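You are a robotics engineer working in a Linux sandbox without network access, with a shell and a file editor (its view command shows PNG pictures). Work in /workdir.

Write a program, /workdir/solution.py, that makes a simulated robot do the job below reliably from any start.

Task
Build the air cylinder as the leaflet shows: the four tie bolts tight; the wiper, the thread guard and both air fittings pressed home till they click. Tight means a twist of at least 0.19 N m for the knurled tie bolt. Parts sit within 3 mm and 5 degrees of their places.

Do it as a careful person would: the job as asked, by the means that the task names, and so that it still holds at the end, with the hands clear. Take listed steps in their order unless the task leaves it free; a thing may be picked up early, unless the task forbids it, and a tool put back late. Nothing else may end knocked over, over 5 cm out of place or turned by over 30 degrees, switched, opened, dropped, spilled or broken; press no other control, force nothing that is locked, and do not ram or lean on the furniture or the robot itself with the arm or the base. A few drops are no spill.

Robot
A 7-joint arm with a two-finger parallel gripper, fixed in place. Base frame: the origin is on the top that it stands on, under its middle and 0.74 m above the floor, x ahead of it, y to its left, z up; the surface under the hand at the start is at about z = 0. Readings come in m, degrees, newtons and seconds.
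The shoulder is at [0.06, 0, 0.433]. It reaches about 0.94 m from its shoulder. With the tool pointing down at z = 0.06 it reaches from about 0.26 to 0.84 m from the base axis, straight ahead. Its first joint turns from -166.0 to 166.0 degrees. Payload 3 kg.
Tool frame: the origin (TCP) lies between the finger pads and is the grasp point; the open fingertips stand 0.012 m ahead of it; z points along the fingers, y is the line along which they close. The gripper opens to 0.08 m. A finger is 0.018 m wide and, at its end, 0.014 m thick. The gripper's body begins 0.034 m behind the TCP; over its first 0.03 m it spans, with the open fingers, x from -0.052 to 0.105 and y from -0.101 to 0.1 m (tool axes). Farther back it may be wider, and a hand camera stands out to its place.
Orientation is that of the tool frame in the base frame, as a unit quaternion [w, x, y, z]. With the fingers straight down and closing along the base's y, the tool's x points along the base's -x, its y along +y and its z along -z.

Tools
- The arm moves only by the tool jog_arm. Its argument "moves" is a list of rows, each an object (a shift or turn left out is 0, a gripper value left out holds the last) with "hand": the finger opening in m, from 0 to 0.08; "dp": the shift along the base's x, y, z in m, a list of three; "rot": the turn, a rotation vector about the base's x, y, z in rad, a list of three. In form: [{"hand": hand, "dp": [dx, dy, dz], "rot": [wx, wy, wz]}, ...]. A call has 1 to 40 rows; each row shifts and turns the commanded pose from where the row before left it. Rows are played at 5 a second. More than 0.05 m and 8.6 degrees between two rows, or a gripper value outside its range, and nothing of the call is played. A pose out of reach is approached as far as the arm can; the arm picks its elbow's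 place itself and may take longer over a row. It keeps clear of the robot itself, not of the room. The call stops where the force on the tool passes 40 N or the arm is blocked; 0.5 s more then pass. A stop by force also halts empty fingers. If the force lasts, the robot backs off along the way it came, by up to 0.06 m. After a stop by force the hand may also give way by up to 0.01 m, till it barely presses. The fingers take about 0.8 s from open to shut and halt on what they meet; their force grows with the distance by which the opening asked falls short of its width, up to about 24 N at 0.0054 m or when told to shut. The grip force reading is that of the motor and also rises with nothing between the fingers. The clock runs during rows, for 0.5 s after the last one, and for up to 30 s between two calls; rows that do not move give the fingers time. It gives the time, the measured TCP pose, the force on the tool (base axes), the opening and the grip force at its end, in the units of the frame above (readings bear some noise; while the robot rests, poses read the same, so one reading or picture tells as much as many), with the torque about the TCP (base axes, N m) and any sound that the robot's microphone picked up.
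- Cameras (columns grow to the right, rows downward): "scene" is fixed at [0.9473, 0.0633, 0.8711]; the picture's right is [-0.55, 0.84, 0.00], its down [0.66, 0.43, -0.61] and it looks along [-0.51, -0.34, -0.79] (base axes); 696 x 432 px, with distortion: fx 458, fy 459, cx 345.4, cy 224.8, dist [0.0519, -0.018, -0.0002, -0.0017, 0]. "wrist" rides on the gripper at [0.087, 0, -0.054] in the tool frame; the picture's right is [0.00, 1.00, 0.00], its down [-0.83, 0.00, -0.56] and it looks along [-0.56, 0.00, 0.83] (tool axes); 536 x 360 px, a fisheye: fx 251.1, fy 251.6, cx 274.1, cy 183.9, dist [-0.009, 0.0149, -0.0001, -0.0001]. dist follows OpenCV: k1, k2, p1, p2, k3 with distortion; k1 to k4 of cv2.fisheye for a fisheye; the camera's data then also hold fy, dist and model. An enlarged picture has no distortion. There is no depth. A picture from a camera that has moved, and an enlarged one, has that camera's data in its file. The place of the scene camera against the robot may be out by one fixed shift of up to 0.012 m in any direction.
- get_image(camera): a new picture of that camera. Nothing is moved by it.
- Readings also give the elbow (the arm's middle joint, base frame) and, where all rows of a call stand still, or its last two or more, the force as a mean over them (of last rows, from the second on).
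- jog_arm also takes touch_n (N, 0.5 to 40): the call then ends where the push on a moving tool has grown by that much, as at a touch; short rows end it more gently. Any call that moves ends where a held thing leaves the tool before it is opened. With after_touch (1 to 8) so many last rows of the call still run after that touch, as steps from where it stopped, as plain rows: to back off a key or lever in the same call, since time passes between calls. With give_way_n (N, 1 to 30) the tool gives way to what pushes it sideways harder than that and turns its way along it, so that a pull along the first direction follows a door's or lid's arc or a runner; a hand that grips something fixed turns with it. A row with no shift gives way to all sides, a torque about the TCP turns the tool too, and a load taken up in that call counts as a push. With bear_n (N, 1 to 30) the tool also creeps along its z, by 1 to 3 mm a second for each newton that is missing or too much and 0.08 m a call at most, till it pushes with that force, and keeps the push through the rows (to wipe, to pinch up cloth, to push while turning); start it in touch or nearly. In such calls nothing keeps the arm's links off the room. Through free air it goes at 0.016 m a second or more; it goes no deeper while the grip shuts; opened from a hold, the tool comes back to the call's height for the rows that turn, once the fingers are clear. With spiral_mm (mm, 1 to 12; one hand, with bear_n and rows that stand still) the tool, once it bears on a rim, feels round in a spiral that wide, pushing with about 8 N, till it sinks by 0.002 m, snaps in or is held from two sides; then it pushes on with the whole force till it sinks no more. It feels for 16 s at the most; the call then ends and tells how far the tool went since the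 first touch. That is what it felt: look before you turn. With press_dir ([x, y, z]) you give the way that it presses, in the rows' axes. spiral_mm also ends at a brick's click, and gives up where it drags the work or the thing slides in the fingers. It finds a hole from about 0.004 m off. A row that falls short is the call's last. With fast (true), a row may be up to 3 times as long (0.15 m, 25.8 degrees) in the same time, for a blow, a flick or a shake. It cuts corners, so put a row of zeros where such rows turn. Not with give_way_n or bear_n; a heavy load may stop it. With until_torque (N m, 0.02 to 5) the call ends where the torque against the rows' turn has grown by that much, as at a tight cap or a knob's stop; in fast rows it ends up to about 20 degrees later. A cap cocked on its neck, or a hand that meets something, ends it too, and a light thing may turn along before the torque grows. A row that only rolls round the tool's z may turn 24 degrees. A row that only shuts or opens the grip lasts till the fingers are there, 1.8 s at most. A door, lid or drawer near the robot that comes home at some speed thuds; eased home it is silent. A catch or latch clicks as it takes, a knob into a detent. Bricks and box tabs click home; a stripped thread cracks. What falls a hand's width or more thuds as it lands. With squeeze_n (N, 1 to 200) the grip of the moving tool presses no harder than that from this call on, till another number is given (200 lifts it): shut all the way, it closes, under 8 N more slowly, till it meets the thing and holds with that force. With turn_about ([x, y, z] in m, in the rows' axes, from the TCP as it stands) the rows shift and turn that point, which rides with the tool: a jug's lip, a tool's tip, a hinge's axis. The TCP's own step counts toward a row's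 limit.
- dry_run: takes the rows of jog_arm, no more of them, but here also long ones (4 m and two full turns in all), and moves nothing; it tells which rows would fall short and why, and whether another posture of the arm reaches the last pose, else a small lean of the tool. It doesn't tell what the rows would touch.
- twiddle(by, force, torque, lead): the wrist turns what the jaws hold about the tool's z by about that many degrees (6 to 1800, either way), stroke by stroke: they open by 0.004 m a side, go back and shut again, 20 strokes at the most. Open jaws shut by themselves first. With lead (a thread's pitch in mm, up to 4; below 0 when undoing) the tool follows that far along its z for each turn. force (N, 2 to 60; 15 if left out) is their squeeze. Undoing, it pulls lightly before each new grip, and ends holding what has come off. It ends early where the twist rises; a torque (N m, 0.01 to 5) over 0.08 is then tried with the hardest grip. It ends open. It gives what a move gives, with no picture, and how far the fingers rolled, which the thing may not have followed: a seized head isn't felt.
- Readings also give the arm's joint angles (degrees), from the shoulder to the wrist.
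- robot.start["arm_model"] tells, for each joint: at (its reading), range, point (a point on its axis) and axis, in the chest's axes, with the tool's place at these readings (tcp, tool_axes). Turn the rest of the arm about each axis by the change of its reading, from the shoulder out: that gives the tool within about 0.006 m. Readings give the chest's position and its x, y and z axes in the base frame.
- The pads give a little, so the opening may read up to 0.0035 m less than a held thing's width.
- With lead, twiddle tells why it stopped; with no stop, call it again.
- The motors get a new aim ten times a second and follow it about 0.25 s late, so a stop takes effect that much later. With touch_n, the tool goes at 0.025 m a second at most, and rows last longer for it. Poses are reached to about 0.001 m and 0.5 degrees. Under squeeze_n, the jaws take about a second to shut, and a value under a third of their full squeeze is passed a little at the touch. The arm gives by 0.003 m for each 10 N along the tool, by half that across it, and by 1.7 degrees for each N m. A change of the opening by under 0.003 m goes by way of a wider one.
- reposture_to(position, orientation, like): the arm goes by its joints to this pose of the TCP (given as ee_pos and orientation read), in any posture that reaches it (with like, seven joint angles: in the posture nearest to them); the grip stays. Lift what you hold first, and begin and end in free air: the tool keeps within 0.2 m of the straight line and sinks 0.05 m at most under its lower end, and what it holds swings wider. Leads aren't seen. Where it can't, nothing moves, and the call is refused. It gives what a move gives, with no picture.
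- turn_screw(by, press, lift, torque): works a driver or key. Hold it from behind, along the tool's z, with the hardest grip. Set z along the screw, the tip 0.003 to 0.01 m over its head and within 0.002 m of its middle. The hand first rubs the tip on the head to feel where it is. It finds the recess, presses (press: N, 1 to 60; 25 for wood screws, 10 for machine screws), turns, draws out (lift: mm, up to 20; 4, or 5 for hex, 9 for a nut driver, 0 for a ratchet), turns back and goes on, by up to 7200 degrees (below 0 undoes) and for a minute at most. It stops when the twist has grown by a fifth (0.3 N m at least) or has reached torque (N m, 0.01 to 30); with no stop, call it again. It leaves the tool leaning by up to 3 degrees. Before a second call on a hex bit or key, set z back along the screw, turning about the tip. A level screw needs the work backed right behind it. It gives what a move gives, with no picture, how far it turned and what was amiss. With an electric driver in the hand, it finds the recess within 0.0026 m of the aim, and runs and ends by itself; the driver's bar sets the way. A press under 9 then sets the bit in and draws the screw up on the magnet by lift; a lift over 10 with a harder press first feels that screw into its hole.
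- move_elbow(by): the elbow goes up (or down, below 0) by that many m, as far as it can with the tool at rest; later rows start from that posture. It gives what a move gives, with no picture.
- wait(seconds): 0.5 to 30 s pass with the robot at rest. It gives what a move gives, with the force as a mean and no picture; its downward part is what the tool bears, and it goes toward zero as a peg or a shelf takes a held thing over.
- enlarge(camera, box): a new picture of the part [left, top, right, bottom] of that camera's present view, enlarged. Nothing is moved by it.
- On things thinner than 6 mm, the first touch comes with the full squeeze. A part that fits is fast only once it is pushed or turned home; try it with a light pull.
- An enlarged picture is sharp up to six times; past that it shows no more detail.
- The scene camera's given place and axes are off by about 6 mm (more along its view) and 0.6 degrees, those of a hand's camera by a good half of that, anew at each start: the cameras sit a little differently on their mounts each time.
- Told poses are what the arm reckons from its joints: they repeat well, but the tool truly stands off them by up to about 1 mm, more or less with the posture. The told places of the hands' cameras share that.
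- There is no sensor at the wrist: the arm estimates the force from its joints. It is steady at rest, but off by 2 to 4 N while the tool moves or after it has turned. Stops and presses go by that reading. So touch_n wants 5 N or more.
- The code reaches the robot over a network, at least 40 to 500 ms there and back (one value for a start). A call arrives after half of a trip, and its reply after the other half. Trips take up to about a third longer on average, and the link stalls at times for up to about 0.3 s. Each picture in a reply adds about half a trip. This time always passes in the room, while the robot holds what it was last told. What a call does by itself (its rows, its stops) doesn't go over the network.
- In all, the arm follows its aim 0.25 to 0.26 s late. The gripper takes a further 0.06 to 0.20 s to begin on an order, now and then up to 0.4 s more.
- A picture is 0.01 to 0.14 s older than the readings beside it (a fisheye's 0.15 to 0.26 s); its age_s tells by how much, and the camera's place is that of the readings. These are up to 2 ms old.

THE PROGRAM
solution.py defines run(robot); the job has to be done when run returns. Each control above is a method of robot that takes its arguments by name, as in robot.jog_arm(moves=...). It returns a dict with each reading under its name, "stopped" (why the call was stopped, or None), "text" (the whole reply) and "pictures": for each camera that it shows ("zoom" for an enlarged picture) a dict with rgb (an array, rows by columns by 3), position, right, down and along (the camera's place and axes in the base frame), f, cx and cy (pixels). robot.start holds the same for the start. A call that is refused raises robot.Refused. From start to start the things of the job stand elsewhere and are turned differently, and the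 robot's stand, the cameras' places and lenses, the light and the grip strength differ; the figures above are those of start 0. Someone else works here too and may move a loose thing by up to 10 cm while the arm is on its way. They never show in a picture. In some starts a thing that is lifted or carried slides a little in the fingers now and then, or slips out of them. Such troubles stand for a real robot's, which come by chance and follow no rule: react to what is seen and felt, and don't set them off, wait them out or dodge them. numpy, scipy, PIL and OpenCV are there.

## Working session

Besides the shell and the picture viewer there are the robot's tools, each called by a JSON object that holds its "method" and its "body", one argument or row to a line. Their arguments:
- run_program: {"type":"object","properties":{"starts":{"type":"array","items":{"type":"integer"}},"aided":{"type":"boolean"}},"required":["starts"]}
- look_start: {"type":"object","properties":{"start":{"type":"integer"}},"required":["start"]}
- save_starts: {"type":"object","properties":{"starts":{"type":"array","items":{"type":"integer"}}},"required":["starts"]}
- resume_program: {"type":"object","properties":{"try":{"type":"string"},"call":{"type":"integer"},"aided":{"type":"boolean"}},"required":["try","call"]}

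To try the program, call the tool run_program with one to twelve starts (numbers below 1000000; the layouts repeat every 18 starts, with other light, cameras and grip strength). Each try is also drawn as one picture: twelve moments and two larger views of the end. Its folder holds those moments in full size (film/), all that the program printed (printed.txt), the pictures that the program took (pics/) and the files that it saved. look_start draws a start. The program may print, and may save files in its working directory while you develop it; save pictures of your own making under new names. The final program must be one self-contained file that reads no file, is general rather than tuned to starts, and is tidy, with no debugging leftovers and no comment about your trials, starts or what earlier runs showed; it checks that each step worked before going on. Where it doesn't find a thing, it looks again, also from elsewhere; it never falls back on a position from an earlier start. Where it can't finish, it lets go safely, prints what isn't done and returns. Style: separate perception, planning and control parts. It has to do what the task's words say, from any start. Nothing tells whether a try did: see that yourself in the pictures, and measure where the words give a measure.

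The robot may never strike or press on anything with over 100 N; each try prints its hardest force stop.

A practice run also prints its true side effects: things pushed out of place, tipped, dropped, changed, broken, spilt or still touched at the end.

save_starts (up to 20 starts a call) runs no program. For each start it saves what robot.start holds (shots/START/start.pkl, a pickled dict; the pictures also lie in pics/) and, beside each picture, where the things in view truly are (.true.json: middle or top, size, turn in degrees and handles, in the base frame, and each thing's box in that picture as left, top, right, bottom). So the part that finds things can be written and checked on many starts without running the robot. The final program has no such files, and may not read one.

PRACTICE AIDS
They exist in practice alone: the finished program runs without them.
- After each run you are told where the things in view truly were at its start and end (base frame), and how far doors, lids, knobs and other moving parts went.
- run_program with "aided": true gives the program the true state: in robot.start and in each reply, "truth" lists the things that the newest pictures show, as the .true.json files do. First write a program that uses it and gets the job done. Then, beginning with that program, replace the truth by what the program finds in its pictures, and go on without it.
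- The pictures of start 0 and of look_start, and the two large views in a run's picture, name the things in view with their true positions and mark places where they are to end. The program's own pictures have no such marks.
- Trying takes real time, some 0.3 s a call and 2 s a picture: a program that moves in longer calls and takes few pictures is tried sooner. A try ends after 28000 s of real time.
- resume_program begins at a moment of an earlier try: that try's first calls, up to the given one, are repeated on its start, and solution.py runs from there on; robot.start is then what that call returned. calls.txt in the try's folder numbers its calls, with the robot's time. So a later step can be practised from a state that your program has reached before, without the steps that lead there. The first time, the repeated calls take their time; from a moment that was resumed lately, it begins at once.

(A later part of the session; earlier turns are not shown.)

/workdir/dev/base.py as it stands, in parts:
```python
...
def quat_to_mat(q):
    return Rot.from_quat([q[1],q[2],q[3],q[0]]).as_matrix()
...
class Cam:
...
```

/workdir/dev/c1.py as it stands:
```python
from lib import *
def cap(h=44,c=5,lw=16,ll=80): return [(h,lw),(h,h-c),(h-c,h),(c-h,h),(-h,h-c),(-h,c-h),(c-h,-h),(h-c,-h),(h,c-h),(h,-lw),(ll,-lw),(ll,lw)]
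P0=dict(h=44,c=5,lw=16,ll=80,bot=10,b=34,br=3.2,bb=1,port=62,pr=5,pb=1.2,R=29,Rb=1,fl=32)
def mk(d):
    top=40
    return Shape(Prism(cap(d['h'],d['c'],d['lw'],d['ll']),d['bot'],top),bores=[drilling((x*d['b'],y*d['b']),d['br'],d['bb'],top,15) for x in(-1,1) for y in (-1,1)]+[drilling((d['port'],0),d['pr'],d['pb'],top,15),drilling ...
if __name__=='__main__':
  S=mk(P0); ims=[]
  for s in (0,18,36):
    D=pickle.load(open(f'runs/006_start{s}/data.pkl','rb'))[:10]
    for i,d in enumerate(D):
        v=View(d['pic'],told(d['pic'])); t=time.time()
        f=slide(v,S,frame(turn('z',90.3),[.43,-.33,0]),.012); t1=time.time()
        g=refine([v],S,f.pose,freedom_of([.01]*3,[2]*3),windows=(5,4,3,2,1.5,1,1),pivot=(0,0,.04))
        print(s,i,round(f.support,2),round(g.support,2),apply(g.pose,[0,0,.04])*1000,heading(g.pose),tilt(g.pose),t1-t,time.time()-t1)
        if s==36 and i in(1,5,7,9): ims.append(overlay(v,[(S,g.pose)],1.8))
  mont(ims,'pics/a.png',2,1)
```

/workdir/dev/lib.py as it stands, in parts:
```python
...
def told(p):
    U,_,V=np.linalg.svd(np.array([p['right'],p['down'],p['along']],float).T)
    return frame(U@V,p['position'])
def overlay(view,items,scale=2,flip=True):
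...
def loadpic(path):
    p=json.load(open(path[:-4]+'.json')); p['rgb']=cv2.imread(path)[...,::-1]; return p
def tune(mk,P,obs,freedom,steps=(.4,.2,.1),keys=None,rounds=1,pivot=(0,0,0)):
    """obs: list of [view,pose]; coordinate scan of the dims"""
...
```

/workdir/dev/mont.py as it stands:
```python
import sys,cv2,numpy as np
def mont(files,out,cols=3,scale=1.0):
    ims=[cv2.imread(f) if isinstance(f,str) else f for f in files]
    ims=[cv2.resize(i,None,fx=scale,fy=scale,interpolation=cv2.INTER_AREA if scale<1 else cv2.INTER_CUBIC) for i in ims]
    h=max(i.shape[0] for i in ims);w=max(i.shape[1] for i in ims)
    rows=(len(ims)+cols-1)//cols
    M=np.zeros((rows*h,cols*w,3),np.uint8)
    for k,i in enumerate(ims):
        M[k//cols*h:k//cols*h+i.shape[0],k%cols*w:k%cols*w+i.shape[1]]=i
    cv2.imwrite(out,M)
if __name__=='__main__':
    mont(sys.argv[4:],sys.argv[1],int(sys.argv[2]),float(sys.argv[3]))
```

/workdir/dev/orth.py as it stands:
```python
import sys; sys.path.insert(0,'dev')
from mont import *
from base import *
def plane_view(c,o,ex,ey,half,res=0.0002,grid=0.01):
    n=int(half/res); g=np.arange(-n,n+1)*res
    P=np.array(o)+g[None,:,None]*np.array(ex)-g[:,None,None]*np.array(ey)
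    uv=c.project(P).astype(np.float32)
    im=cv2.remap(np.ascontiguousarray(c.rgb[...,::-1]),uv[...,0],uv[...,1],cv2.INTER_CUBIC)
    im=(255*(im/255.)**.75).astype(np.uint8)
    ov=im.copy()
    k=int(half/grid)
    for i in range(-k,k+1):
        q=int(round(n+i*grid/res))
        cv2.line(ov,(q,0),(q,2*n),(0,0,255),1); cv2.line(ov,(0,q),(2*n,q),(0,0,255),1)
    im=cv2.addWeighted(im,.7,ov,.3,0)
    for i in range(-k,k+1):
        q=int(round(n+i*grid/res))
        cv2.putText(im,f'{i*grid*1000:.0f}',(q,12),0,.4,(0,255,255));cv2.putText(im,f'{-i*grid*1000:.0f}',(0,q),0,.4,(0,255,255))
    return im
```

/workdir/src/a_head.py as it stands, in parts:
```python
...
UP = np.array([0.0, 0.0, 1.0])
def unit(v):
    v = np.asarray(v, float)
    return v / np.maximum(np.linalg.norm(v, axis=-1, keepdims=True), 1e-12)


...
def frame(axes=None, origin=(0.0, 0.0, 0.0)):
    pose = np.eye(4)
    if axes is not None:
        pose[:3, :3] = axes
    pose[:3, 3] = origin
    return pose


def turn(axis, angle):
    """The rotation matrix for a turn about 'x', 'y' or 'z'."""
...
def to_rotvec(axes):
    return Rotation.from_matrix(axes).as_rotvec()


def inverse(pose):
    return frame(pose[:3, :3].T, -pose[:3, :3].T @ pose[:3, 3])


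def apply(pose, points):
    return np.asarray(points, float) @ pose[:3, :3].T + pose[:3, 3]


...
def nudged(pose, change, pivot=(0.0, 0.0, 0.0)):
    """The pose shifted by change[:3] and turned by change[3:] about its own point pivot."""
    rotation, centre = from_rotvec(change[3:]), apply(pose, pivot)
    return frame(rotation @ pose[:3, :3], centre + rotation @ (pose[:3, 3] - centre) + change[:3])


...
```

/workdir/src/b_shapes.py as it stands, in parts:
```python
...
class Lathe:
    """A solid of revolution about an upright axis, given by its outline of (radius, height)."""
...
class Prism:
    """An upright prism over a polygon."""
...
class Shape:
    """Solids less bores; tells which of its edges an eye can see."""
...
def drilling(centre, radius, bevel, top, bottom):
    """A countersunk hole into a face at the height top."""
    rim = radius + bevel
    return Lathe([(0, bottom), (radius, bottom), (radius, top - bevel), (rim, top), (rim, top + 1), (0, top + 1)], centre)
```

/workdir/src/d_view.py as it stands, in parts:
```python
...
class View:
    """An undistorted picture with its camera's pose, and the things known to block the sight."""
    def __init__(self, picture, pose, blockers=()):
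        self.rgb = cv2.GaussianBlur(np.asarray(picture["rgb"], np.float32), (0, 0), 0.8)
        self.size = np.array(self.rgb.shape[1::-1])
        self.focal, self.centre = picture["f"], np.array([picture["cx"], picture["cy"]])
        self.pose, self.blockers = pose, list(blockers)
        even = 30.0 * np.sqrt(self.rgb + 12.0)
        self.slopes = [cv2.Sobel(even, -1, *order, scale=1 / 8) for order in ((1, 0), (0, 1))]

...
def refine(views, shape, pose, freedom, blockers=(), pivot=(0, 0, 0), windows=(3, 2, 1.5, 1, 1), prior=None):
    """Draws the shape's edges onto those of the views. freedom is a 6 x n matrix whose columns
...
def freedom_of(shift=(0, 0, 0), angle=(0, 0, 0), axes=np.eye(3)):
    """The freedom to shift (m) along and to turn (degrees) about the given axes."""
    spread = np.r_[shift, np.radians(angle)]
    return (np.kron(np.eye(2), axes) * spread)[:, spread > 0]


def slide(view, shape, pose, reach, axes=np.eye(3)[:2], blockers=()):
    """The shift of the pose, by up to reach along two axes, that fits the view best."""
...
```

```bash
cd /workdir; python3 - <<'E'
s=open('src/d_view.py').read()
s=s.replace("even = 30.0 * np.sqrt(self.rgb + 12.0)","even = 4.6 * (self.rgb + 5.0) ** 0.8")
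open('src/d_view.py','w').write(s)
E
cat > dev/c3.py <<'E'
from c1 import *
from scipy.optimize import least_squares
P={'h': 44, 'c': 4.9, 'lw': 16, 'll': 80, 'bot': 13, 'b': 34.15, 'br': 3.25, 'bb': 1, 'port': 62, 'pr': 5.2, 'pb': 1, 'R': 28.85, 'Rb': 1, 'fl': 31.2}
S=mk(P); F=freedom_of([.01]*3,[1]*3)
M0=frame(turn('y',-34.22)@turn('z',90),[.0866,0,-.0529])
allobs=[];cal={}
for s in (0,18,36,54):
    D=pickle.load(open(f'runs/007_start{s}/data.pkl','rb'))[:9]
    obs=[]
    for d in D:
        v=View(d['pic'],told(d['pic']))
        f=max((slide(v,S,frame(turn('z',90),[.4305,-.331,z]),.015) for z in (-.01,-.007,-.004,-.001,.002)),key=lambda f:f.support)
        g=refine([v],S,f.pose,F,windows=(5,4,3,2,1.5,1,1),pivot=(0,0,.04))
        obs.append((v,g,d)); allobs.append([v,g.pose])
    print([round(float(g.support),2) for v,g,d in obs])
    for src in (1,0):
        def res(x):
            r=[]
            for v,g,d in obs:
                T=v.pose@inverse(M0)
                if src: T[:3,3]=d['state']['ee_pos']
                W=T@nudged(M0,x[:6])@inverse(v.pose)@g.pose
                r.append(np.r_[(apply(W,[0,0,.04])-x[6:9])*1000,np.degrees(to_rotvec(W[:3,:3]@turn('z',x[9]).T))*[1,1,3]])
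            return np.ravel(r)
        x=least_squares(res,np.r_[np.zeros(6),.43,-.33,.035,90]).x
        print(s,src,x[:3]*1000,np.degrees(x[3:6]),x[6:9]*1000,x[9],res(x).reshape(-1,6).std(0))
    print(res(x).reshape(-1,6).round(2))
    cal[s]=nudged(M0,x[:6])
pickle.dump((M0,cal),open('dev/cal.pkl','wb'))
tune(mk,P,allobs[::3],F,(.1,.05,.05),keys=[k for k in P0 if k!='h'])
ims=[]
for s in (0,54):
    D=pickle.load(open(f'runs/007_start{s}/data.pkl','rb'))
    import orth
    for d in D[-2:]:
        R=B.quat_to_mat(d['state']['orientation']); p=np.array(d['state']['ee_pos'])
        ims.append(orth.plane_view(B.Cam(d['pic']),p-.1*R[:,2],R[:,0] if d is D[-2] else R[:,1],-R[:,2],.14,.0003))
mont(ims,'pics/a.png',2,1)
E
python3 dev/c3.py
```

```text
[0.71, 0.7, 0.76, 0.76, 0.72, 0.79, 0.74, 0.71, 0.72]
0 1 [ 0.837   2.5318 -2.0021] [-0.2411  0.223   0.5666] [ 430.4893 -330.7904   35.7409] 89.5664979013066 [0.1358 0.1243 0.2209 0.2572 0.3482 0.2512]
0 0 [ 0.8206  2.4284 -1.4366] [-0.241   0.2317  0.5689] [ 430.3045 -331.3119   35.2575] 89.56434558634051 [0.129  0.1336 0.2251 0.2586 0.3487 0.2513]
[[-0.04  0.11 -0.13 -0.16  0.31  0.11]
 [ 0.    0.15  0.33 -0.25 -0.28 -0.35]
 [ 0.14  0.05  0.1  -0.31  0.01 -0.03]
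 [-0.02 -0.15 -0.01 -0.3  -0.01  0.07]
 [ 0.07 -0.03  0.21  0.25 -0.16  0.3 ]
 [-0.21  0.19  0.08 -0.36  0.19  0.3 ]
 [-0.14 -0.11 -0.49  0.17 -0.97 -0.49]
 [ 0.24  0.01 -0.16  0.37 -0.22  0.07]
 [-0.04 -0.23  0.07  0.01 -0.32  0.01]]
[0.78, 0.78, 0.8, 0.81, 0.79, 0.86, 0.84, 0.78, 0.79]
18 1 [ 5.3379 -0.4372 -3.2976] [ 0.0738  0.0524 -0.2455] [ 430.1434 -331.831    35.8399] 89.71730703030369 [0.2758 0.5108 0.4597 0.3041 0.244  0.3436]
18 0 [ 5.4107 -0.4994 -2.8183] [ 0.0755  0.0488 -0.2491] [ 430.6769 -331.754    35.5256] 89.72094294806952 [0.2682 0.5388 0.4291 0.3035 0.2436 0.3438]
[[ 0.13 -0.17  0.14 -0.01 -0.06  0.07]
 [-0.53 -0.2   0.23 -0.29 -0.14 -0.31]
 [ 0.05 -0.78  0.29 -0.65 -0.15 -0.08]
 [ 0.41 -0.31  0.12 -0.4  -0.39 -0.03]
 [ 0.17  0.56  0.1   0.37 -0.38  0.45]
 [ 0.1   1.07 -0.24 -0.28 -0.31  0.64]
 [-0.37  0.23 -0.87 -0.08 -0.95 -0.58]
 [ 0.04 -0.56  0.68  0.25 -0.31 -0.05]
 [ 0.01  0.14 -0.45  0.04 -0.36 -0.12]]
[0.78, 0.77, 0.81, 0.81, 0.83, 0.83, 0.8, 0.76, 0.78]
36 1 [-4.7012 -0.5348  4.4139] [-0.246  -0.3436  0.2493] [ 430.0168 -330.117    36.1991] 89.86161677050549 [0.1174 0.146  0.1641 0.1324 0.2308 0.1869]
36 0 [-4.7834 -0.5533  5.0918] [-0.2582 -0.3576  0.2705] [ 429.7681 -330.7222   35.4314] 89.84006497060929 [0.1193 0.1033 0.1854 0.1303 0.232  0.1859]
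[[ 0.14 -0.11 -0.03  0.01  0.45  0.08]
 [ 0.11 -0.06  0.05 -0.13 -0.15 -0.35]
 [-0.17  0.07  0.09 -0.02  0.06  0.06]
 [ 0.06 -0.02  0.26 -0.15  0.09  0.16]
 [ 0.11  0.1   0.08 -0.01 -0.1   0.2 ]
 [-0.14 -0.12  0.24 -0.19  0.07  0.11]
 [-0.17  0.19 -0.21  0.06 -0.44 -0.29]
 [ 0.07 -0.11 -0.18  0.21 -0.05 -0.07]
 [ 0.    0.05 -0.29  0.17 -0.22  0.1 ]]
[0.74, 0.72, 0.74, 0.77, 0.77, 0.8, 0.78, 0.72, 0.73]
54 1 [ 2.229   0.2201 -2.139 ] [ 0.0078 -0.0533  0.3795] [ 430.5404 -330.1704   36.4663] 89.55308707983964 [0.1182 0.1153 0.2644 0.1635 0.3374 0.2119]
54 0 [ 2.2995  0.2945 -1.7315] [-0.014  -0.0432  0.4165] [ 431.0801 -330.0333   35.9378] 89.51534739213616 [0.1191 0.0973 0.235  0.1665 0.337  0.2091]
[[ 0.04 -0.13  0.14 -0.03  0.5   0.1 ]
 [ 0.06  0.05 -0.2   0.04 -0.18 -0.13]
 [ 0.21 -0.    0.2   0.01 -0.01 -0.06]
 [-0.12  0.05  0.24 -0.03  0.25  0.09]
 [ 0.05  0.08  0.14  0.18 -0.13  0.25]
 [-0.02  0.15  0.28 -0.27  0.12  0.25]
 [ 0.1  -0.14 -0.18  0.25 -0.74 -0.45]
 [-0.19  0.06 -0.38  0.32 -0.2  -0.13]
 [-0.12 -0.11 -0.24  0.09 -0.34  0.08]]
0.1 0.756 {'h': 44, 'c': 5.0, 'lw': 15.8, 'll': 80.0, 'bot': 13.3, 'b': 34.15, 'br': 3.25, 'bb': 0.9, 'port': 62.1, 'pr': 5.1, 'pb': 0.9, 'R': 28.75, 'Rb': 1.0, 'fl': 31.2}
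0.05 0.761 {'h': 44, 'c': 5.05, 'lw': 15.8, 'll': 79.95, 'bot': 13.45, 'b': 34.15, 'br': 3.25, 'bb': 0.9, 'port': 62.15, 'pr': 5.1, 'pb': 0.9, 'R': 28.75, 'Rb': 1.0, 'fl': 31.2}
0.05 0.763 {'h': 44, 'c': 5.05, 'lw': 15.8, 'll': 79.9, 'bot': 13.6, 'b': 34.15, 'br': 3.25, 'bb': 0.9, 'port': 62.15, 'pr': 5.1, 'pb': 0.9, 'R': 28.75, 'Rb': 1.0, 'fl': 31.2}
```

View /workdir/pics/a.png

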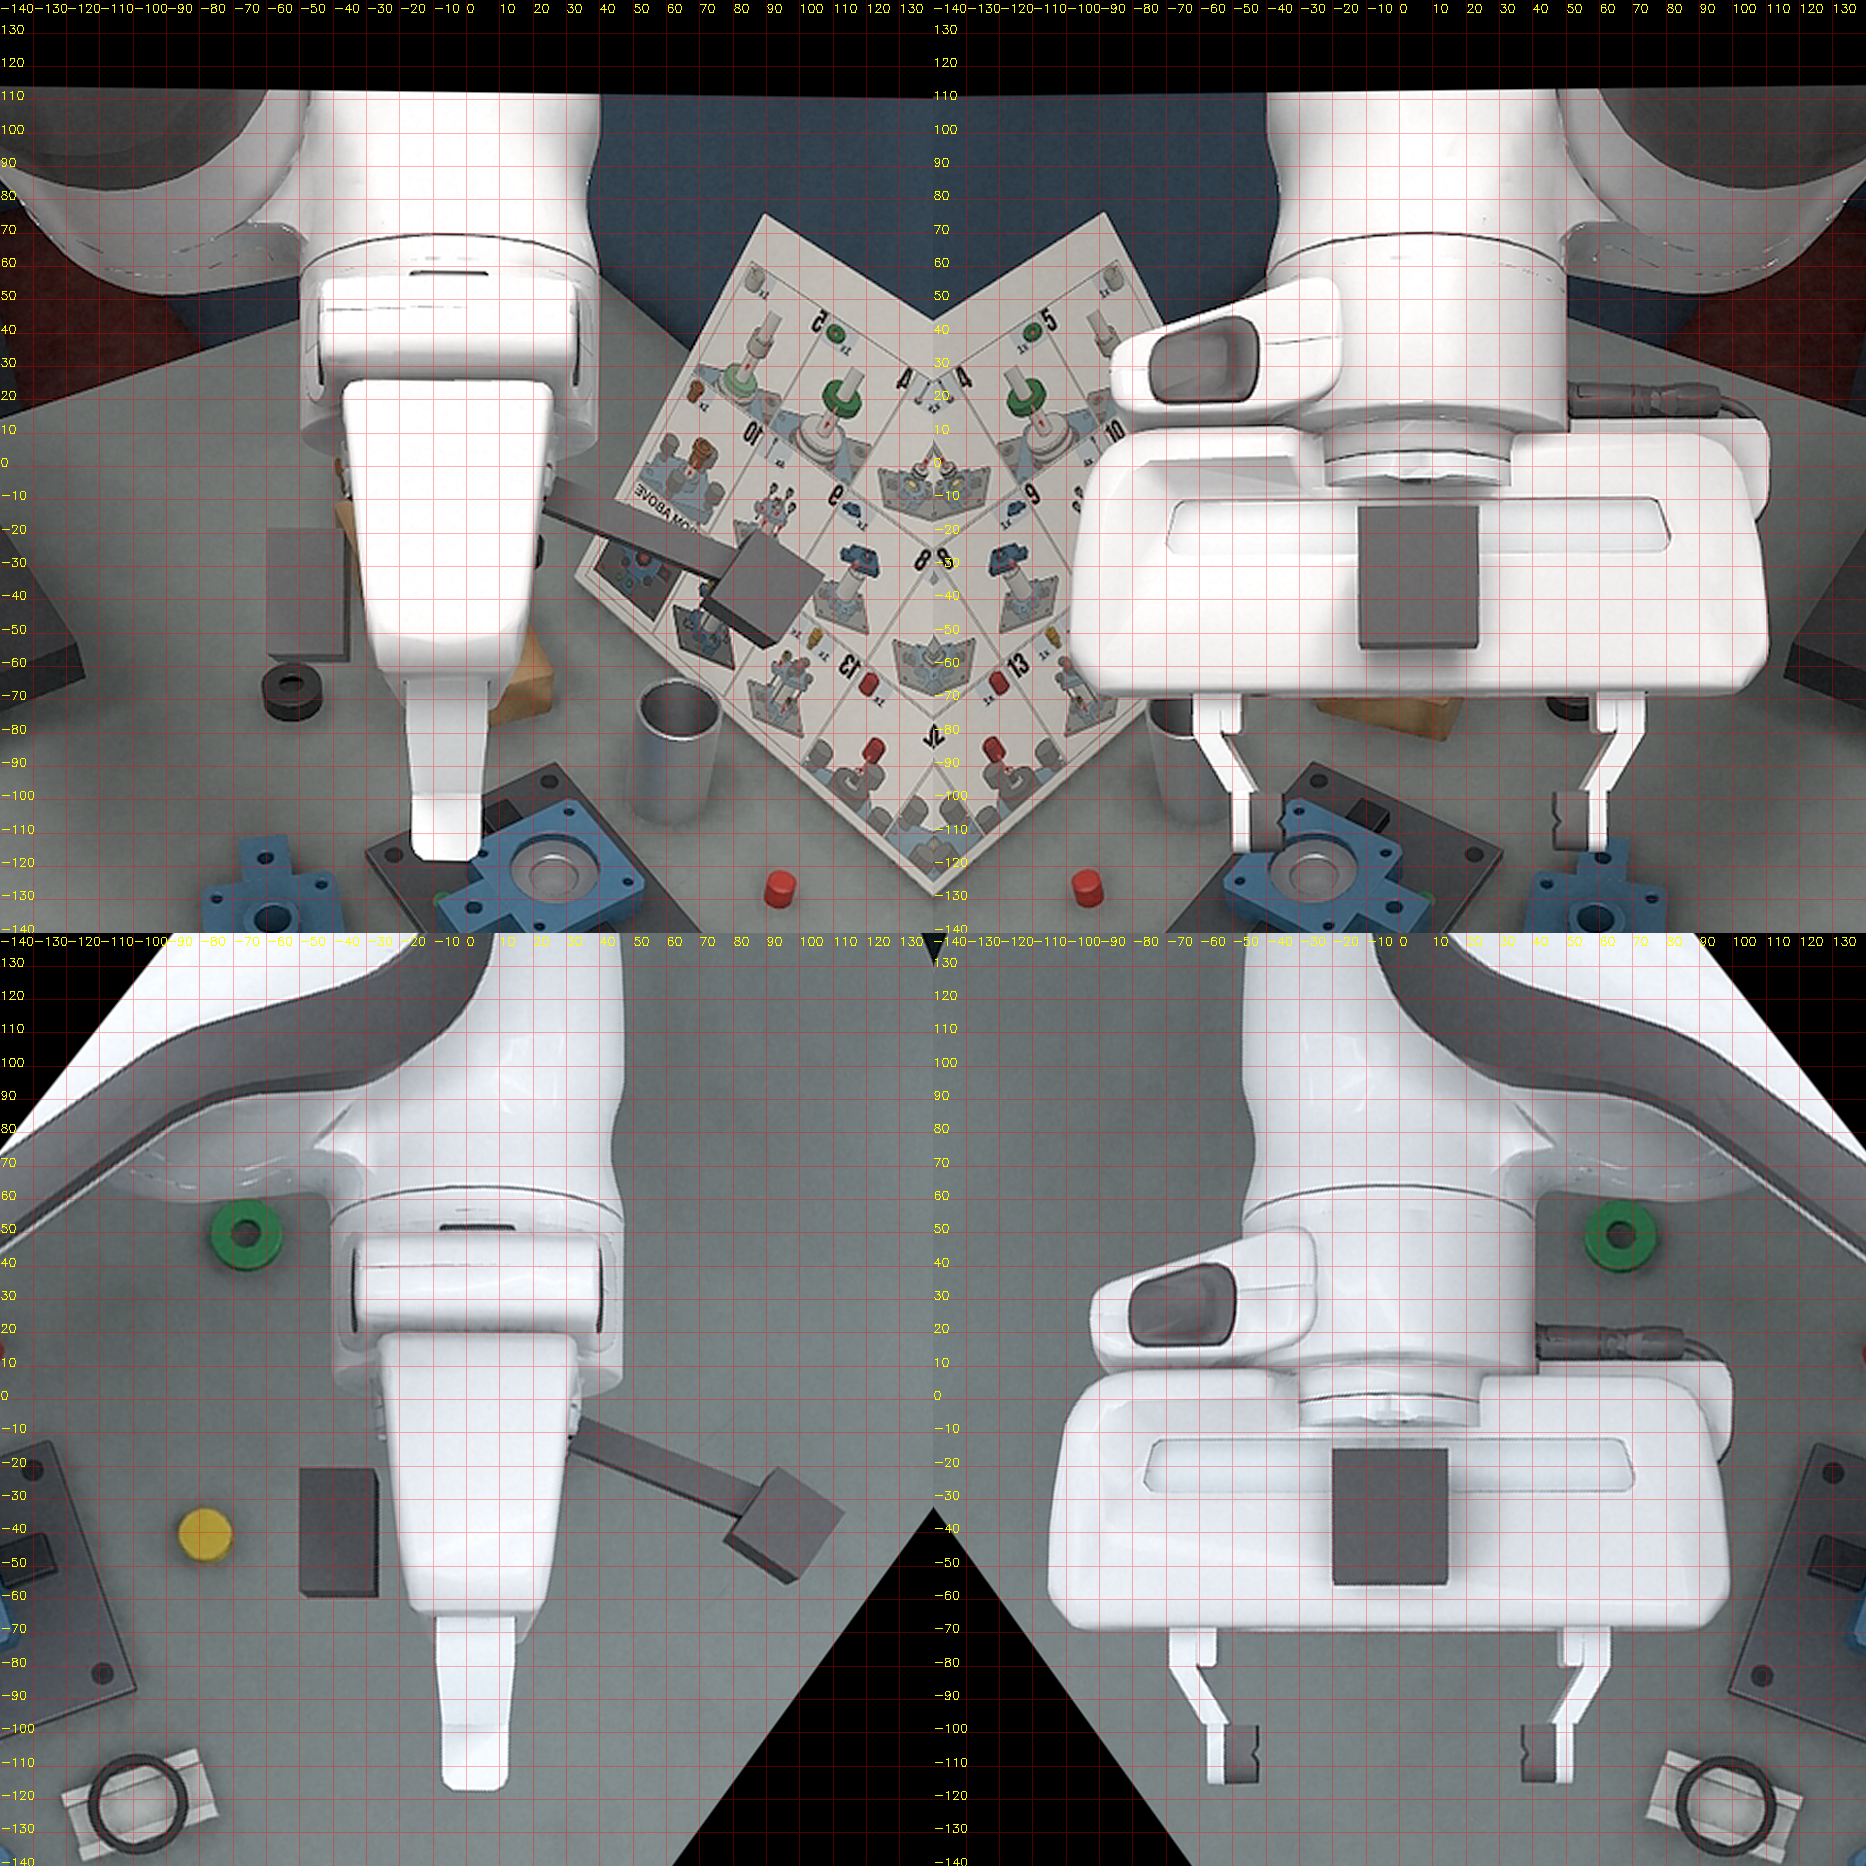

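```bash
cd /workdir; cat > dev/c4.py <<'E'
from lib import *
import orth
M0,cal=pickle.load(open('dev/cal.pkl','rb'))
def V(p,s): return View(p,told(p)@inverse(M0)@cal[s])
T={t['name']:np.array(t['centre']) for t in json.load(open('shots/0/pics/000_scene.true.json'))['things']}
T['knurled tie bolt']=np.array([.26,-.41,.077])
def CamOf(p,s):
    v=V(p,s); c=B.Cam(p); c.pos=v.eye; c.R=v.pose[:3,:3].T; return c
if __name__=='__main__':
  D=pickle.load(open('runs/006_start36/data.pkl','rb')); ims=[]
  for i,z,h in ((15,.13,.03),(16,.01,.03),(21,.13,.03),(23,.05,.03),(24,.01,.03),(25,.01,.03)):
    c=CamOf(D[i]['pic'],36); P=T[D[i]['name']].copy(); P[2]=z
    ims.append(orth.plane_view(c,P,unit(np.cross(P-c.pos,UP)),UP,h,.0001,.005))
  mont(ims,'pics/a.png',3,1)
  ims=[]
  c=CamOf(loadpic('runs/005_start0/pics/022_zoom.png'),0); ims.append(orth.plane_view(c,[.505,-.178,.01],[1,0,0],[0,1,0],.045,.00015,.01))
  c=CamOf(loadpic('runs/005_start0/pics/054_zoom.png'),0); R=turn('z',12.7); ims.append(orth.plane_view(c,[.171-.09,-.43-.02,.04],R[:,0],R[:,1],.09,.0003,.01))
  c=CamOf(D[20]['pic'],36); ims.append(orth.plane_view(c,[.171+.088,-.43+.02,.04],R[:,0],R[:,1],.09,.0003,.01))
  mont(ims,'pics/b.png',3,1)
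E
python3 dev/c4.py; grep -h -o '{"name": "\(seal rest\|air cyl[a-z ]*\|[a-z ]*block[a-z ]*\|[a-z ]*rack[a-z ]*\)"[^}]*}' shots/*/pics/*.true.json | head; cat shots/*/pics/*.true.json | grep -o '"name": "[^"]*"' | sort | uniq -c; python3 - <<'E'
import pickle,glob
seen={}
for f in glob.glob('/workdir/runs/00[67]*/data.pkl'):
    for d in pickle.load(open(f,'rb')):
        for t in d['truth'] or []: seen[t['name']]=t
for k,t in seen.items(): print(t)
E
```

```text
     36 "name": "barrel seal"
     36 "name": "bronze rod bush"
     36 "name": "bumper ring"
     36 "name": "cylinder barrel"
     36 "name": "cylinder head"
     36 "name": "green air fitting"
    144 "name": "knurled tie bolt"
     36 "name": "piston rod"
     36 "name": "red thread guard"
     36 "name": "rod wiper"
     36 "name": "sensor ring"
     34 "name": "stroke spacer"
      2 "name": "yellow air fitting"
     36 "name": "yellow end stop"
{'name': 'barrel seal', 'centre': [0.505, -0.178, 0.012], 'size': [0.057, 0.057, 0.004], 'yaw': -179.0, 'tilt': 0, 'foot_top_z': [0.01, 0.015]}
{'name': 'yellow end stop', 'centre': [0.591, -0.311, 0.007], 'size': [0.03, 0.03, 0.014], 'yaw': 67.0, 'tilt': 0, 'foot_top_z': [0.0, 0.014]}
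{'name': 'cylinder barrel', 'centre': [0.395, -0.448, 0.045], 'size': [0.057, 0.057, 0.09], 'yaw': -4.0, 'tilt': 0, 'foot_top_z': [0.0, 0.09]}
{'name': 'piston rod', 'centre': [0.784, -0.301, 0.075], 'size': [0.049, 0.049, 0.15], 'yaw': -168.0, 'tilt': 0, 'foot_top_z': [0.0, 0.15]}
{'name': 'sensor ring', 'centre': [0.671, -0.472, 0.005], 'size': [0.042, 0.042, 0.009], 'yaw': 78.0, 'tilt': 0, 'foot_top_z': [0.0, 0.009]}
{'name': 'stroke spacer', 'centre': [0.506, -0.079, 0.009], 'size': [0.026, 0.026, 0.018], 'yaw': 67.0, 'tilt': 0, 'foot_top_z': [0.0, 0.018]}
{'name': 'bumper ring', 'centre': [0.73, -0.228, 0.005], 'size': [0.032, 0.032, 0.01], 'yaw': -95.0, 'tilt': 0, 'foot_top_z': [0.0, 0.01]}
{'name': 'cylinder head', 'centre': [0.359, -0.16, 0.021], 'size': [0.124, 0.088, 0.041], 'yaw': -158.0, 'tilt': 0, 'foot_top_z': [0.0, 0.041]}
{'name': 'bronze rod bush', 'centre': [-0.008, -0.422, 0.014], 'size': [0.03, 0.03, 0.028], 'yaw': -109.0, 'tilt': 0, 'foot_top_z': [0.0, 0.028]}
{'name': 'knurled tie bolt', 'centre': [0.082, -0.45, 0.077], 'size': [0.025, 0.025, 0.145], 'yaw': -167.0, 'tilt': 2, 'foot_top_z': [0.005, 0.15]}
{'name': 'rod wiper', 'centre': [0.18, -0.267, 0.009], 'size': [0.044, 0.044, 0.018], 'yaw': 95.0, 'tilt': 0, 'foot_top_z': [0.0, 0.018]}
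{'name': 'red thread guard', 'centre': [0.507, -0.46, 0.01], 'size': [0.019, 0.019, 0.02], 'yaw': -45.0, 'tilt': 0, 'foot_top_z': [0.0, 0.02]}
{'name': 'green air fitting', 'centre': [0.217, -0.359, 0.045], 'size': [0.017, 0.017, 0.032], 'yaw': -167.0, 'tilt': 0, 'foot_top_z': [0.029, 0.061]}
```

View /workdir/pics/a.png

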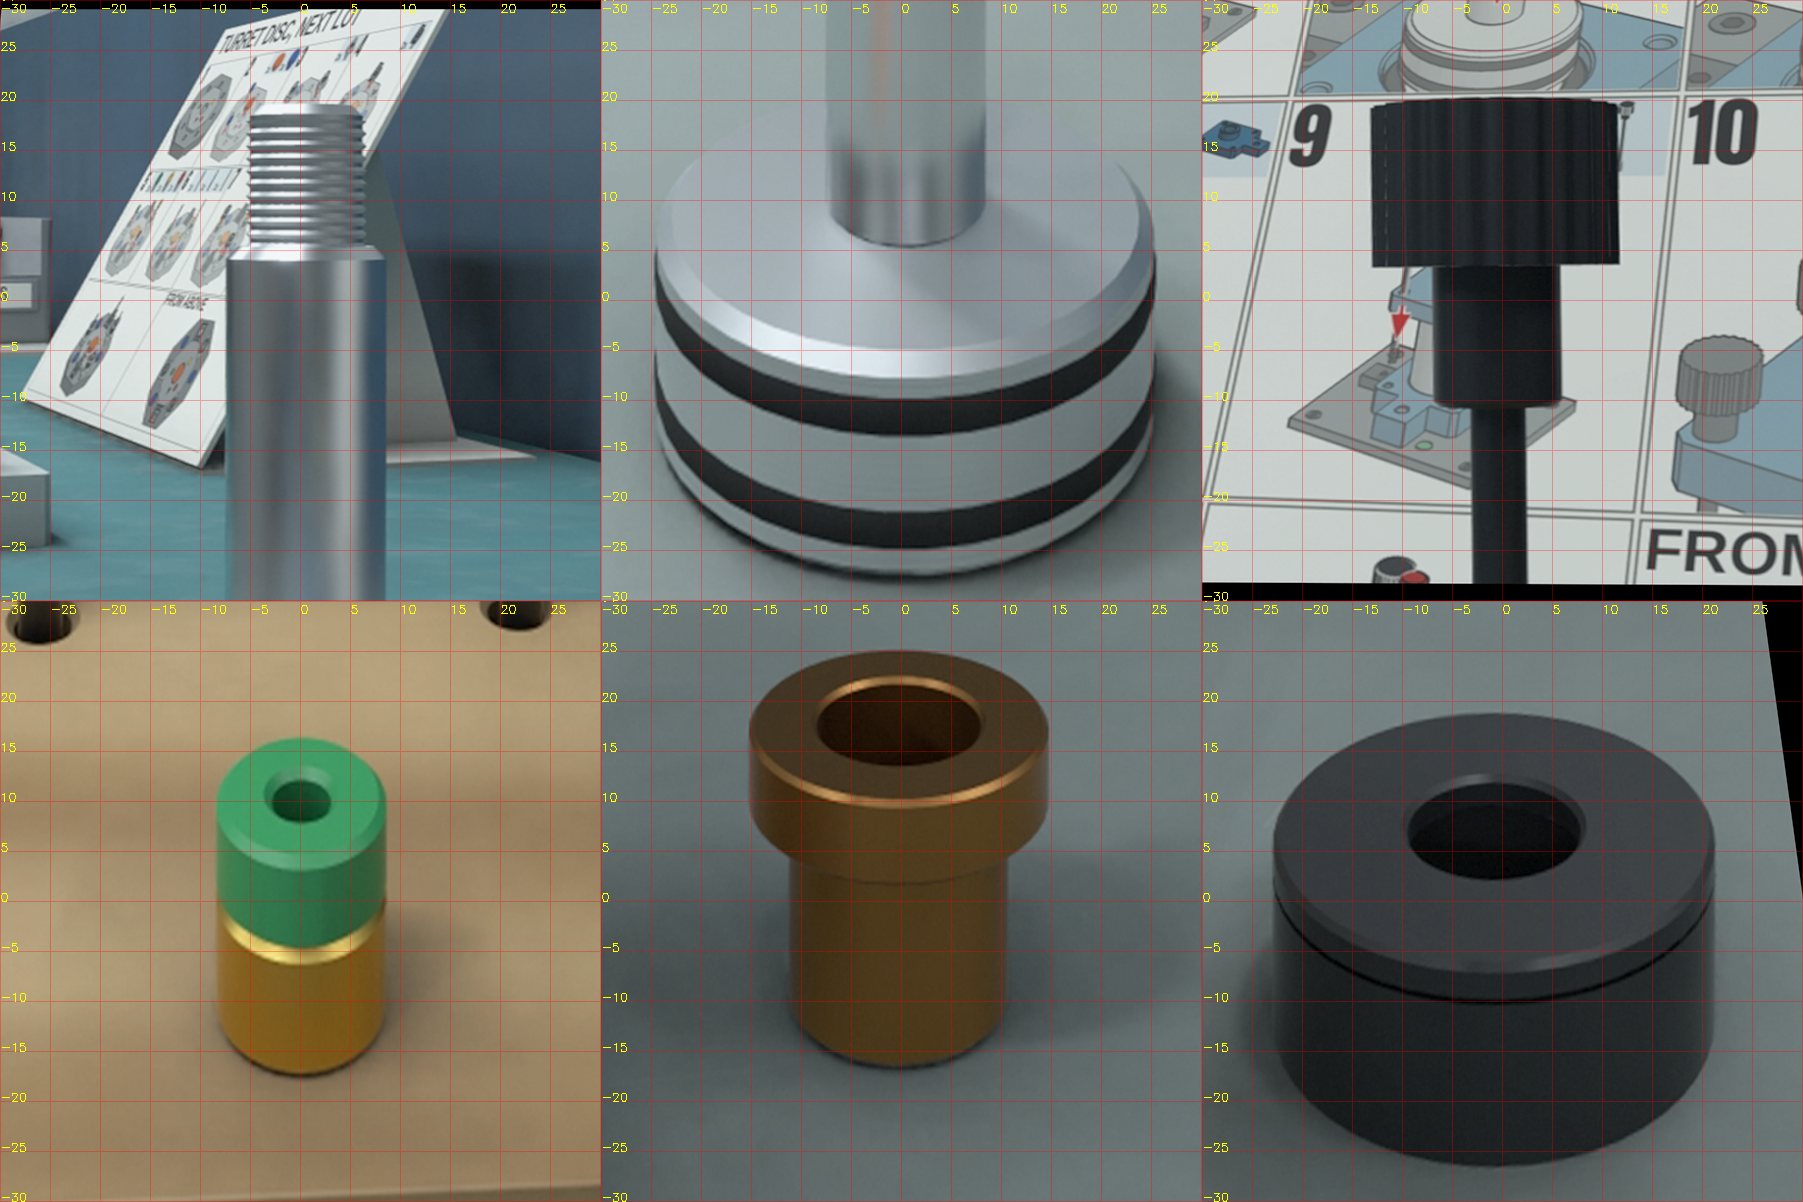

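View /workdir/pics/b.png

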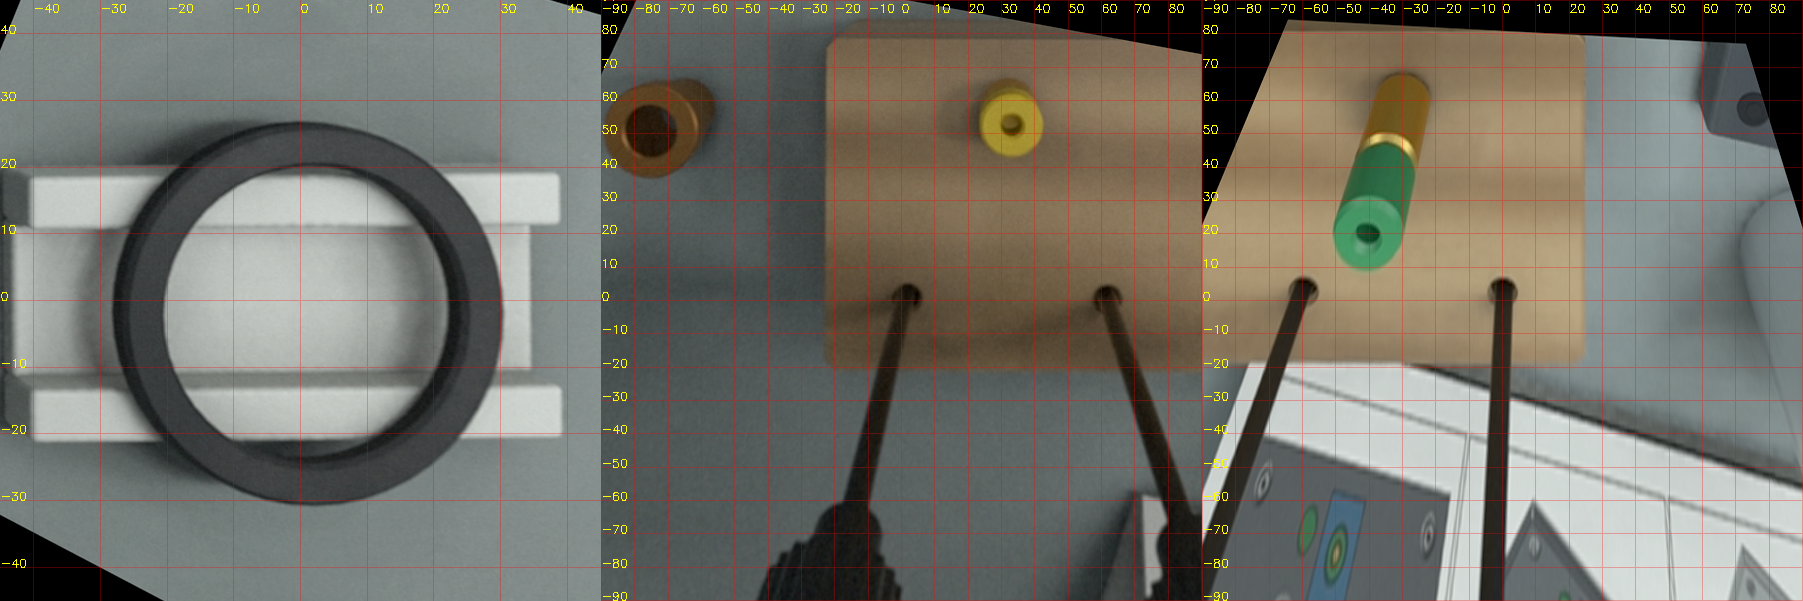

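```bash
cd /workdir; cat > dev/c5.py <<'E'
from c4 import *
from c1 import cap
r5={'cylinder head':19,'barrel seal':22,'stroke spacer':26,'yellow end stop':29,'red thread guard':33,'bumper ring':36,'sensor ring':40,'piston rod':43,'cylinder barrel':47,'green air fitting':50,'rod wiper':58,'bronze rod bush':62}
DD={s:pickle.load(open(f'runs/006_start{s}/data.pkl','rb')) for s in (0,18,36)}
def views(n):
    v=[V(loadpic(f'runs/005_start0/pics/{r5[n]:03d}_zoom.png'),0)] if n in r5 else []
    for s in (0,36): v+=[V(d['pic'],s) for d in DD[s] if d['name']==n]
    return v
def tb(d): return Shape(Lathe(([(d['r']+d['ib'],0)] if d.get('r') else [(0,0)])+[(d['R']-d['lb'],0),(d['R'],d['lb']),(d['R'],d['H']-d['b']),(d['R']-d['b'],d['H'])]+([(d['r']+d['ib'],d['H']),(d['r'],d['H']-d['ib']),(d['r'],d['ib'])] if d.get('r') else [(0,d['H'])])))
def rod(d): return Shape(Lathe([(0,0),(d['R']-d['lb'],0),(d['R'],d['lb']),(d['R'],d['z1']),(d['R'],d['z2']),(d['R'],d['z3']),(d['R'],d['z4']),(d['R'],d['H']-d['b']),(d['R']-d['b'],d['H']),(d['r'],d['H']),(d['r'],d['s']-1.2),(d['r']-1.2,d['s']),(d['t'],d['s']),(d['t'],d['top']-1),(d['t']-1,d['top']),(0,d['top'])]))
def bush(d): return Shape(Lathe([(d['r'],0),(d['m']-1,0),(d['m'],1),(d['m'],d['z']),(d['R']-.5,d['z']),(d['R'],d['z']+.5),(d['R'],d['H']-d['b']),(d['R']-d['b'],d['H']),(d['r']+d['ib'],d['H']),(d['r'],d['H']-d['ib'])]))
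def head(d): return Shape(Prism(cap(44,d['c'],d['lw'],d['ll']),d['bot'],d['top']),Lathe([(0,d['top']),(d['R'],d['top']),(d['R'],d['H']-d['ob']),(d['R']-d['ob'],d['H']),(0,d['H'])]),bores=[drilling((x*d['b'],y*d['b']),d['br'],d['bb'],d['top'],0) for x in(-1,1) for y in (-1,1)]+[drilling((d['port'],0),d['pr'],d['pb'],d['top'],0),drilling((0,0),d['r'],d['ib'],d['H'],-1)])
J={'barrel seal':(tb,dict(R=28.4,r=22,H=4.4,b=.5,lb=.5,ib=.5),.01),'stroke spacer':(tb,dict(R=13,r=8.4,H=18,b=1,lb=1,ib=1),0),'yellow end stop':(tb,dict(R=15,H=14,b=1,lb=1),0),'red thread guard':(tb,dict(R=9.5,H=20,b=1.5,lb=1),0),'bumper ring':(tb,dict(R=16,r=8.4,H=10,b=1,lb=1,ib=1),0),'sensor ring':(tb,dict(R=21,r=8.4,H=9,b=1,lb=1,ib=1),0),'cylinder barrel':(tb,dict(R=28.5,r=25,H=90,b=1,lb=1,ib=1),0),'rod wiper':(tb,dict(R=22,r=8.4,H=18,b=1,lb=.6,ib=.6),0),'green air fitting':(tb,dict(R=8.5,r=3,H=21,b=1,lb=1,ib=.8),.04),
'piston rod':(rod,dict(R=24.7,lb=1.5,z1=3.5,z2=6.5,z3=13.5,z4=16.5,H=20,b=1.5,r=8,s=135,t=5.7,top=149.6),0),'bronze rod bush':(bush,dict(r=8.3,m=11,z=20,R=15,H=28,b=.6,ib=.6),0),
'cylinder head':(head,dict(c=5,lw=16,ll=80,bot=7,top=27,R=16,H=41,ob=1,b=34.15,br=3.4,bb=1.2,port=62,pr=5.1,pb=1,r=11.2,ib=1),0)}
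ims=[]
for n,(mk,P,z) in J.items():
    S=mk(P); obs=[]; p=frame(None,[*T[n][:2],z]); F=freedom_of([.005,.005,.0001])
    if 'head' in n: p=frame(turn('z',-158),[*T[n][:2],0])@frame(None,[-.018,0,0]); F=freedom_of([.005,.005,.0001],[0,0,1])
    for v in views(n):
        f=slide(v,S,p,.004); g=refine([v],S,f.pose,F)
        if g.support>.25: obs.append([v,g.pose])
    print(n,len(obs),[((o[1]-p)[:3,3]*1000).round(1).tolist() for o in obs])
    import io,contextlib
    with contextlib.redirect_stdout(io.StringIO()) as o: P=tune(mk,P,obs[:5],F,(.3,.1,.05) if n in('cylinder head','piston rod','bronze rod bush') else (.1,.1,.05))
    print('  ',o.getvalue().splitlines()[-1])
    ims.append(overlay(obs[0][0],[(mk(P),obs[0][1])],1))
mont(ims,'pics/a.png',4,.9)
E
python3 dev/c5.py
```

```text
barrel seal 3 [[-0.4, -1.2, -0.2], [-1.3, -0.7, -0.2], [0.1, 0.1, -0.2]]
   0.05 0.778 {'R': 28.15, 'r': 21.95, 'H': 4.4, 'b': 0.75, 'lb': 0.7, 'ib': 0.75}
stroke spacer 1 [[0.0, -0.8, -0.0]]
   0.05 0.772 {'R': 13.0, 'r': 8.3, 'H': 18.0, 'b': 1.0, 'lb': 1.05, 'ib': 1.05}
yellow end stop 1 [[-0.7, -1.0, -0.1]]
   0.05 0.799 {'R': 14.95, 'H': 13.9, 'b': 1.15, 'lb': 1.15}
red thread guard 1 [[-1.4, -0.6, -0.0]]
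   0.05 0.696 {'R': 9.45, 'H': 20.2, 'b': 1.65, 'lb': 0.75}
bumper ring 1 [[-0.1, -1.3, -0.0]]
   0.05 0.757 {'R': 16.0, 'r': 8.3, 'H': 10.0, 'b': 1.0, 'lb': 1.05, 'ib': 1.0}
sensor ring 1 [[-0.5, -1.3, -0.1]]
   0.05 0.617 {'R': 20.95, 'r': 8.35, 'H': 9.0, 'b': 1.0, 'lb': 1.05, 'ib': 1.0}
cylinder barrel 3 [[-0.5, -1.1, 0.0], [-0.6, -0.4, -0.2], [-0.0, 0.1, -0.0]]
   0.05 0.609 {'R': 28.45, 'r': 25.1, 'H': 90.0, 'b': 0.65, 'lb': 0.8, 'ib': 1.0}
rod wiper 3 [[-1.1, -2.1, 0.1], [1.4, 0.2, 0.3], [1.4, -0.5, 0.1]]
   0.05 0.599 {'R': 22.05, 'r': 8.55, 'H': 18.25, 'b': 0.85, 'lb': 0.55, 'ib': 0.65}
green air fitting 3 [[-0.9, -0.2, -0.0], [-0.9, 0.5, 0.0], [-0.2, 0.4, 0.1]]
   0.05 0.748 {'R': 8.45, 'r': 2.9, 'H': 21.1, 'b': 0.95, 'lb': 0.75, 'ib': 0.9}
piston rod 9 [[0.0, -1.3, -0.0], [-0.2, -1.2, -0.0], [-1.2, -1.5, 0.0], [-0.0, -2.0, 0.0], [-0.9, -1.4, -0.1], [-0.6, -0.6, 0.0], [-0.9, -0.3, -0.1], [1.0, -0.9, -0.1], [-0.7, -0.2, -0.1]]
   0.05 0.636 {'R': 24.7, 'lb': 1.45, 'z1': 3.4, 'z2': 6.6, 'z3': 13.35, 'z4': 16.6, 'H': 19.9, 'b': 1.5, 'r': 7.95, 's': 135.35, 't': 5.8, 'top': 149.35}
bronze rod bush 3 [[-0.8, -0.4, -0.0], [-0.6, -0.3, -0.2], [0.2, -0.6, -0.1]]
   0.05 0.674 {'r': 8.2, 'm': 10.95, 'z': 20.0, 'R': 15.0, 'H': 28.0, 'b': 0.6, 'ib': 0.55}
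cylinder head 9 [[-2.7, -0.5, -0.1], [1.6, -4.0, -0.0], [1.7, -4.0, -0.0], [-1.6, 1.3, -0.0], [3.1, 5.4, -0.0], [0.4, -2.4, -0.1], [0.4, -2.5, -0.0], [-0.9, -0.0, -0.2], [2.4, 4.8, 0.1]]
   0.05 0.399 {'c': 6.0, 'lw': 15.8, 'll': 78.65, 'bot': 6.75, 'top': 26.95, 'R': 14.85, 'H': 40.7, 'ob': 0.7, 'b': 34.0, 'br': 3.15, 'bb': 0.85, 'port': 60.65, 'pr': 4.65, 'pb': 0.4, 'r': 11.75, 'ib': 0.35}
```

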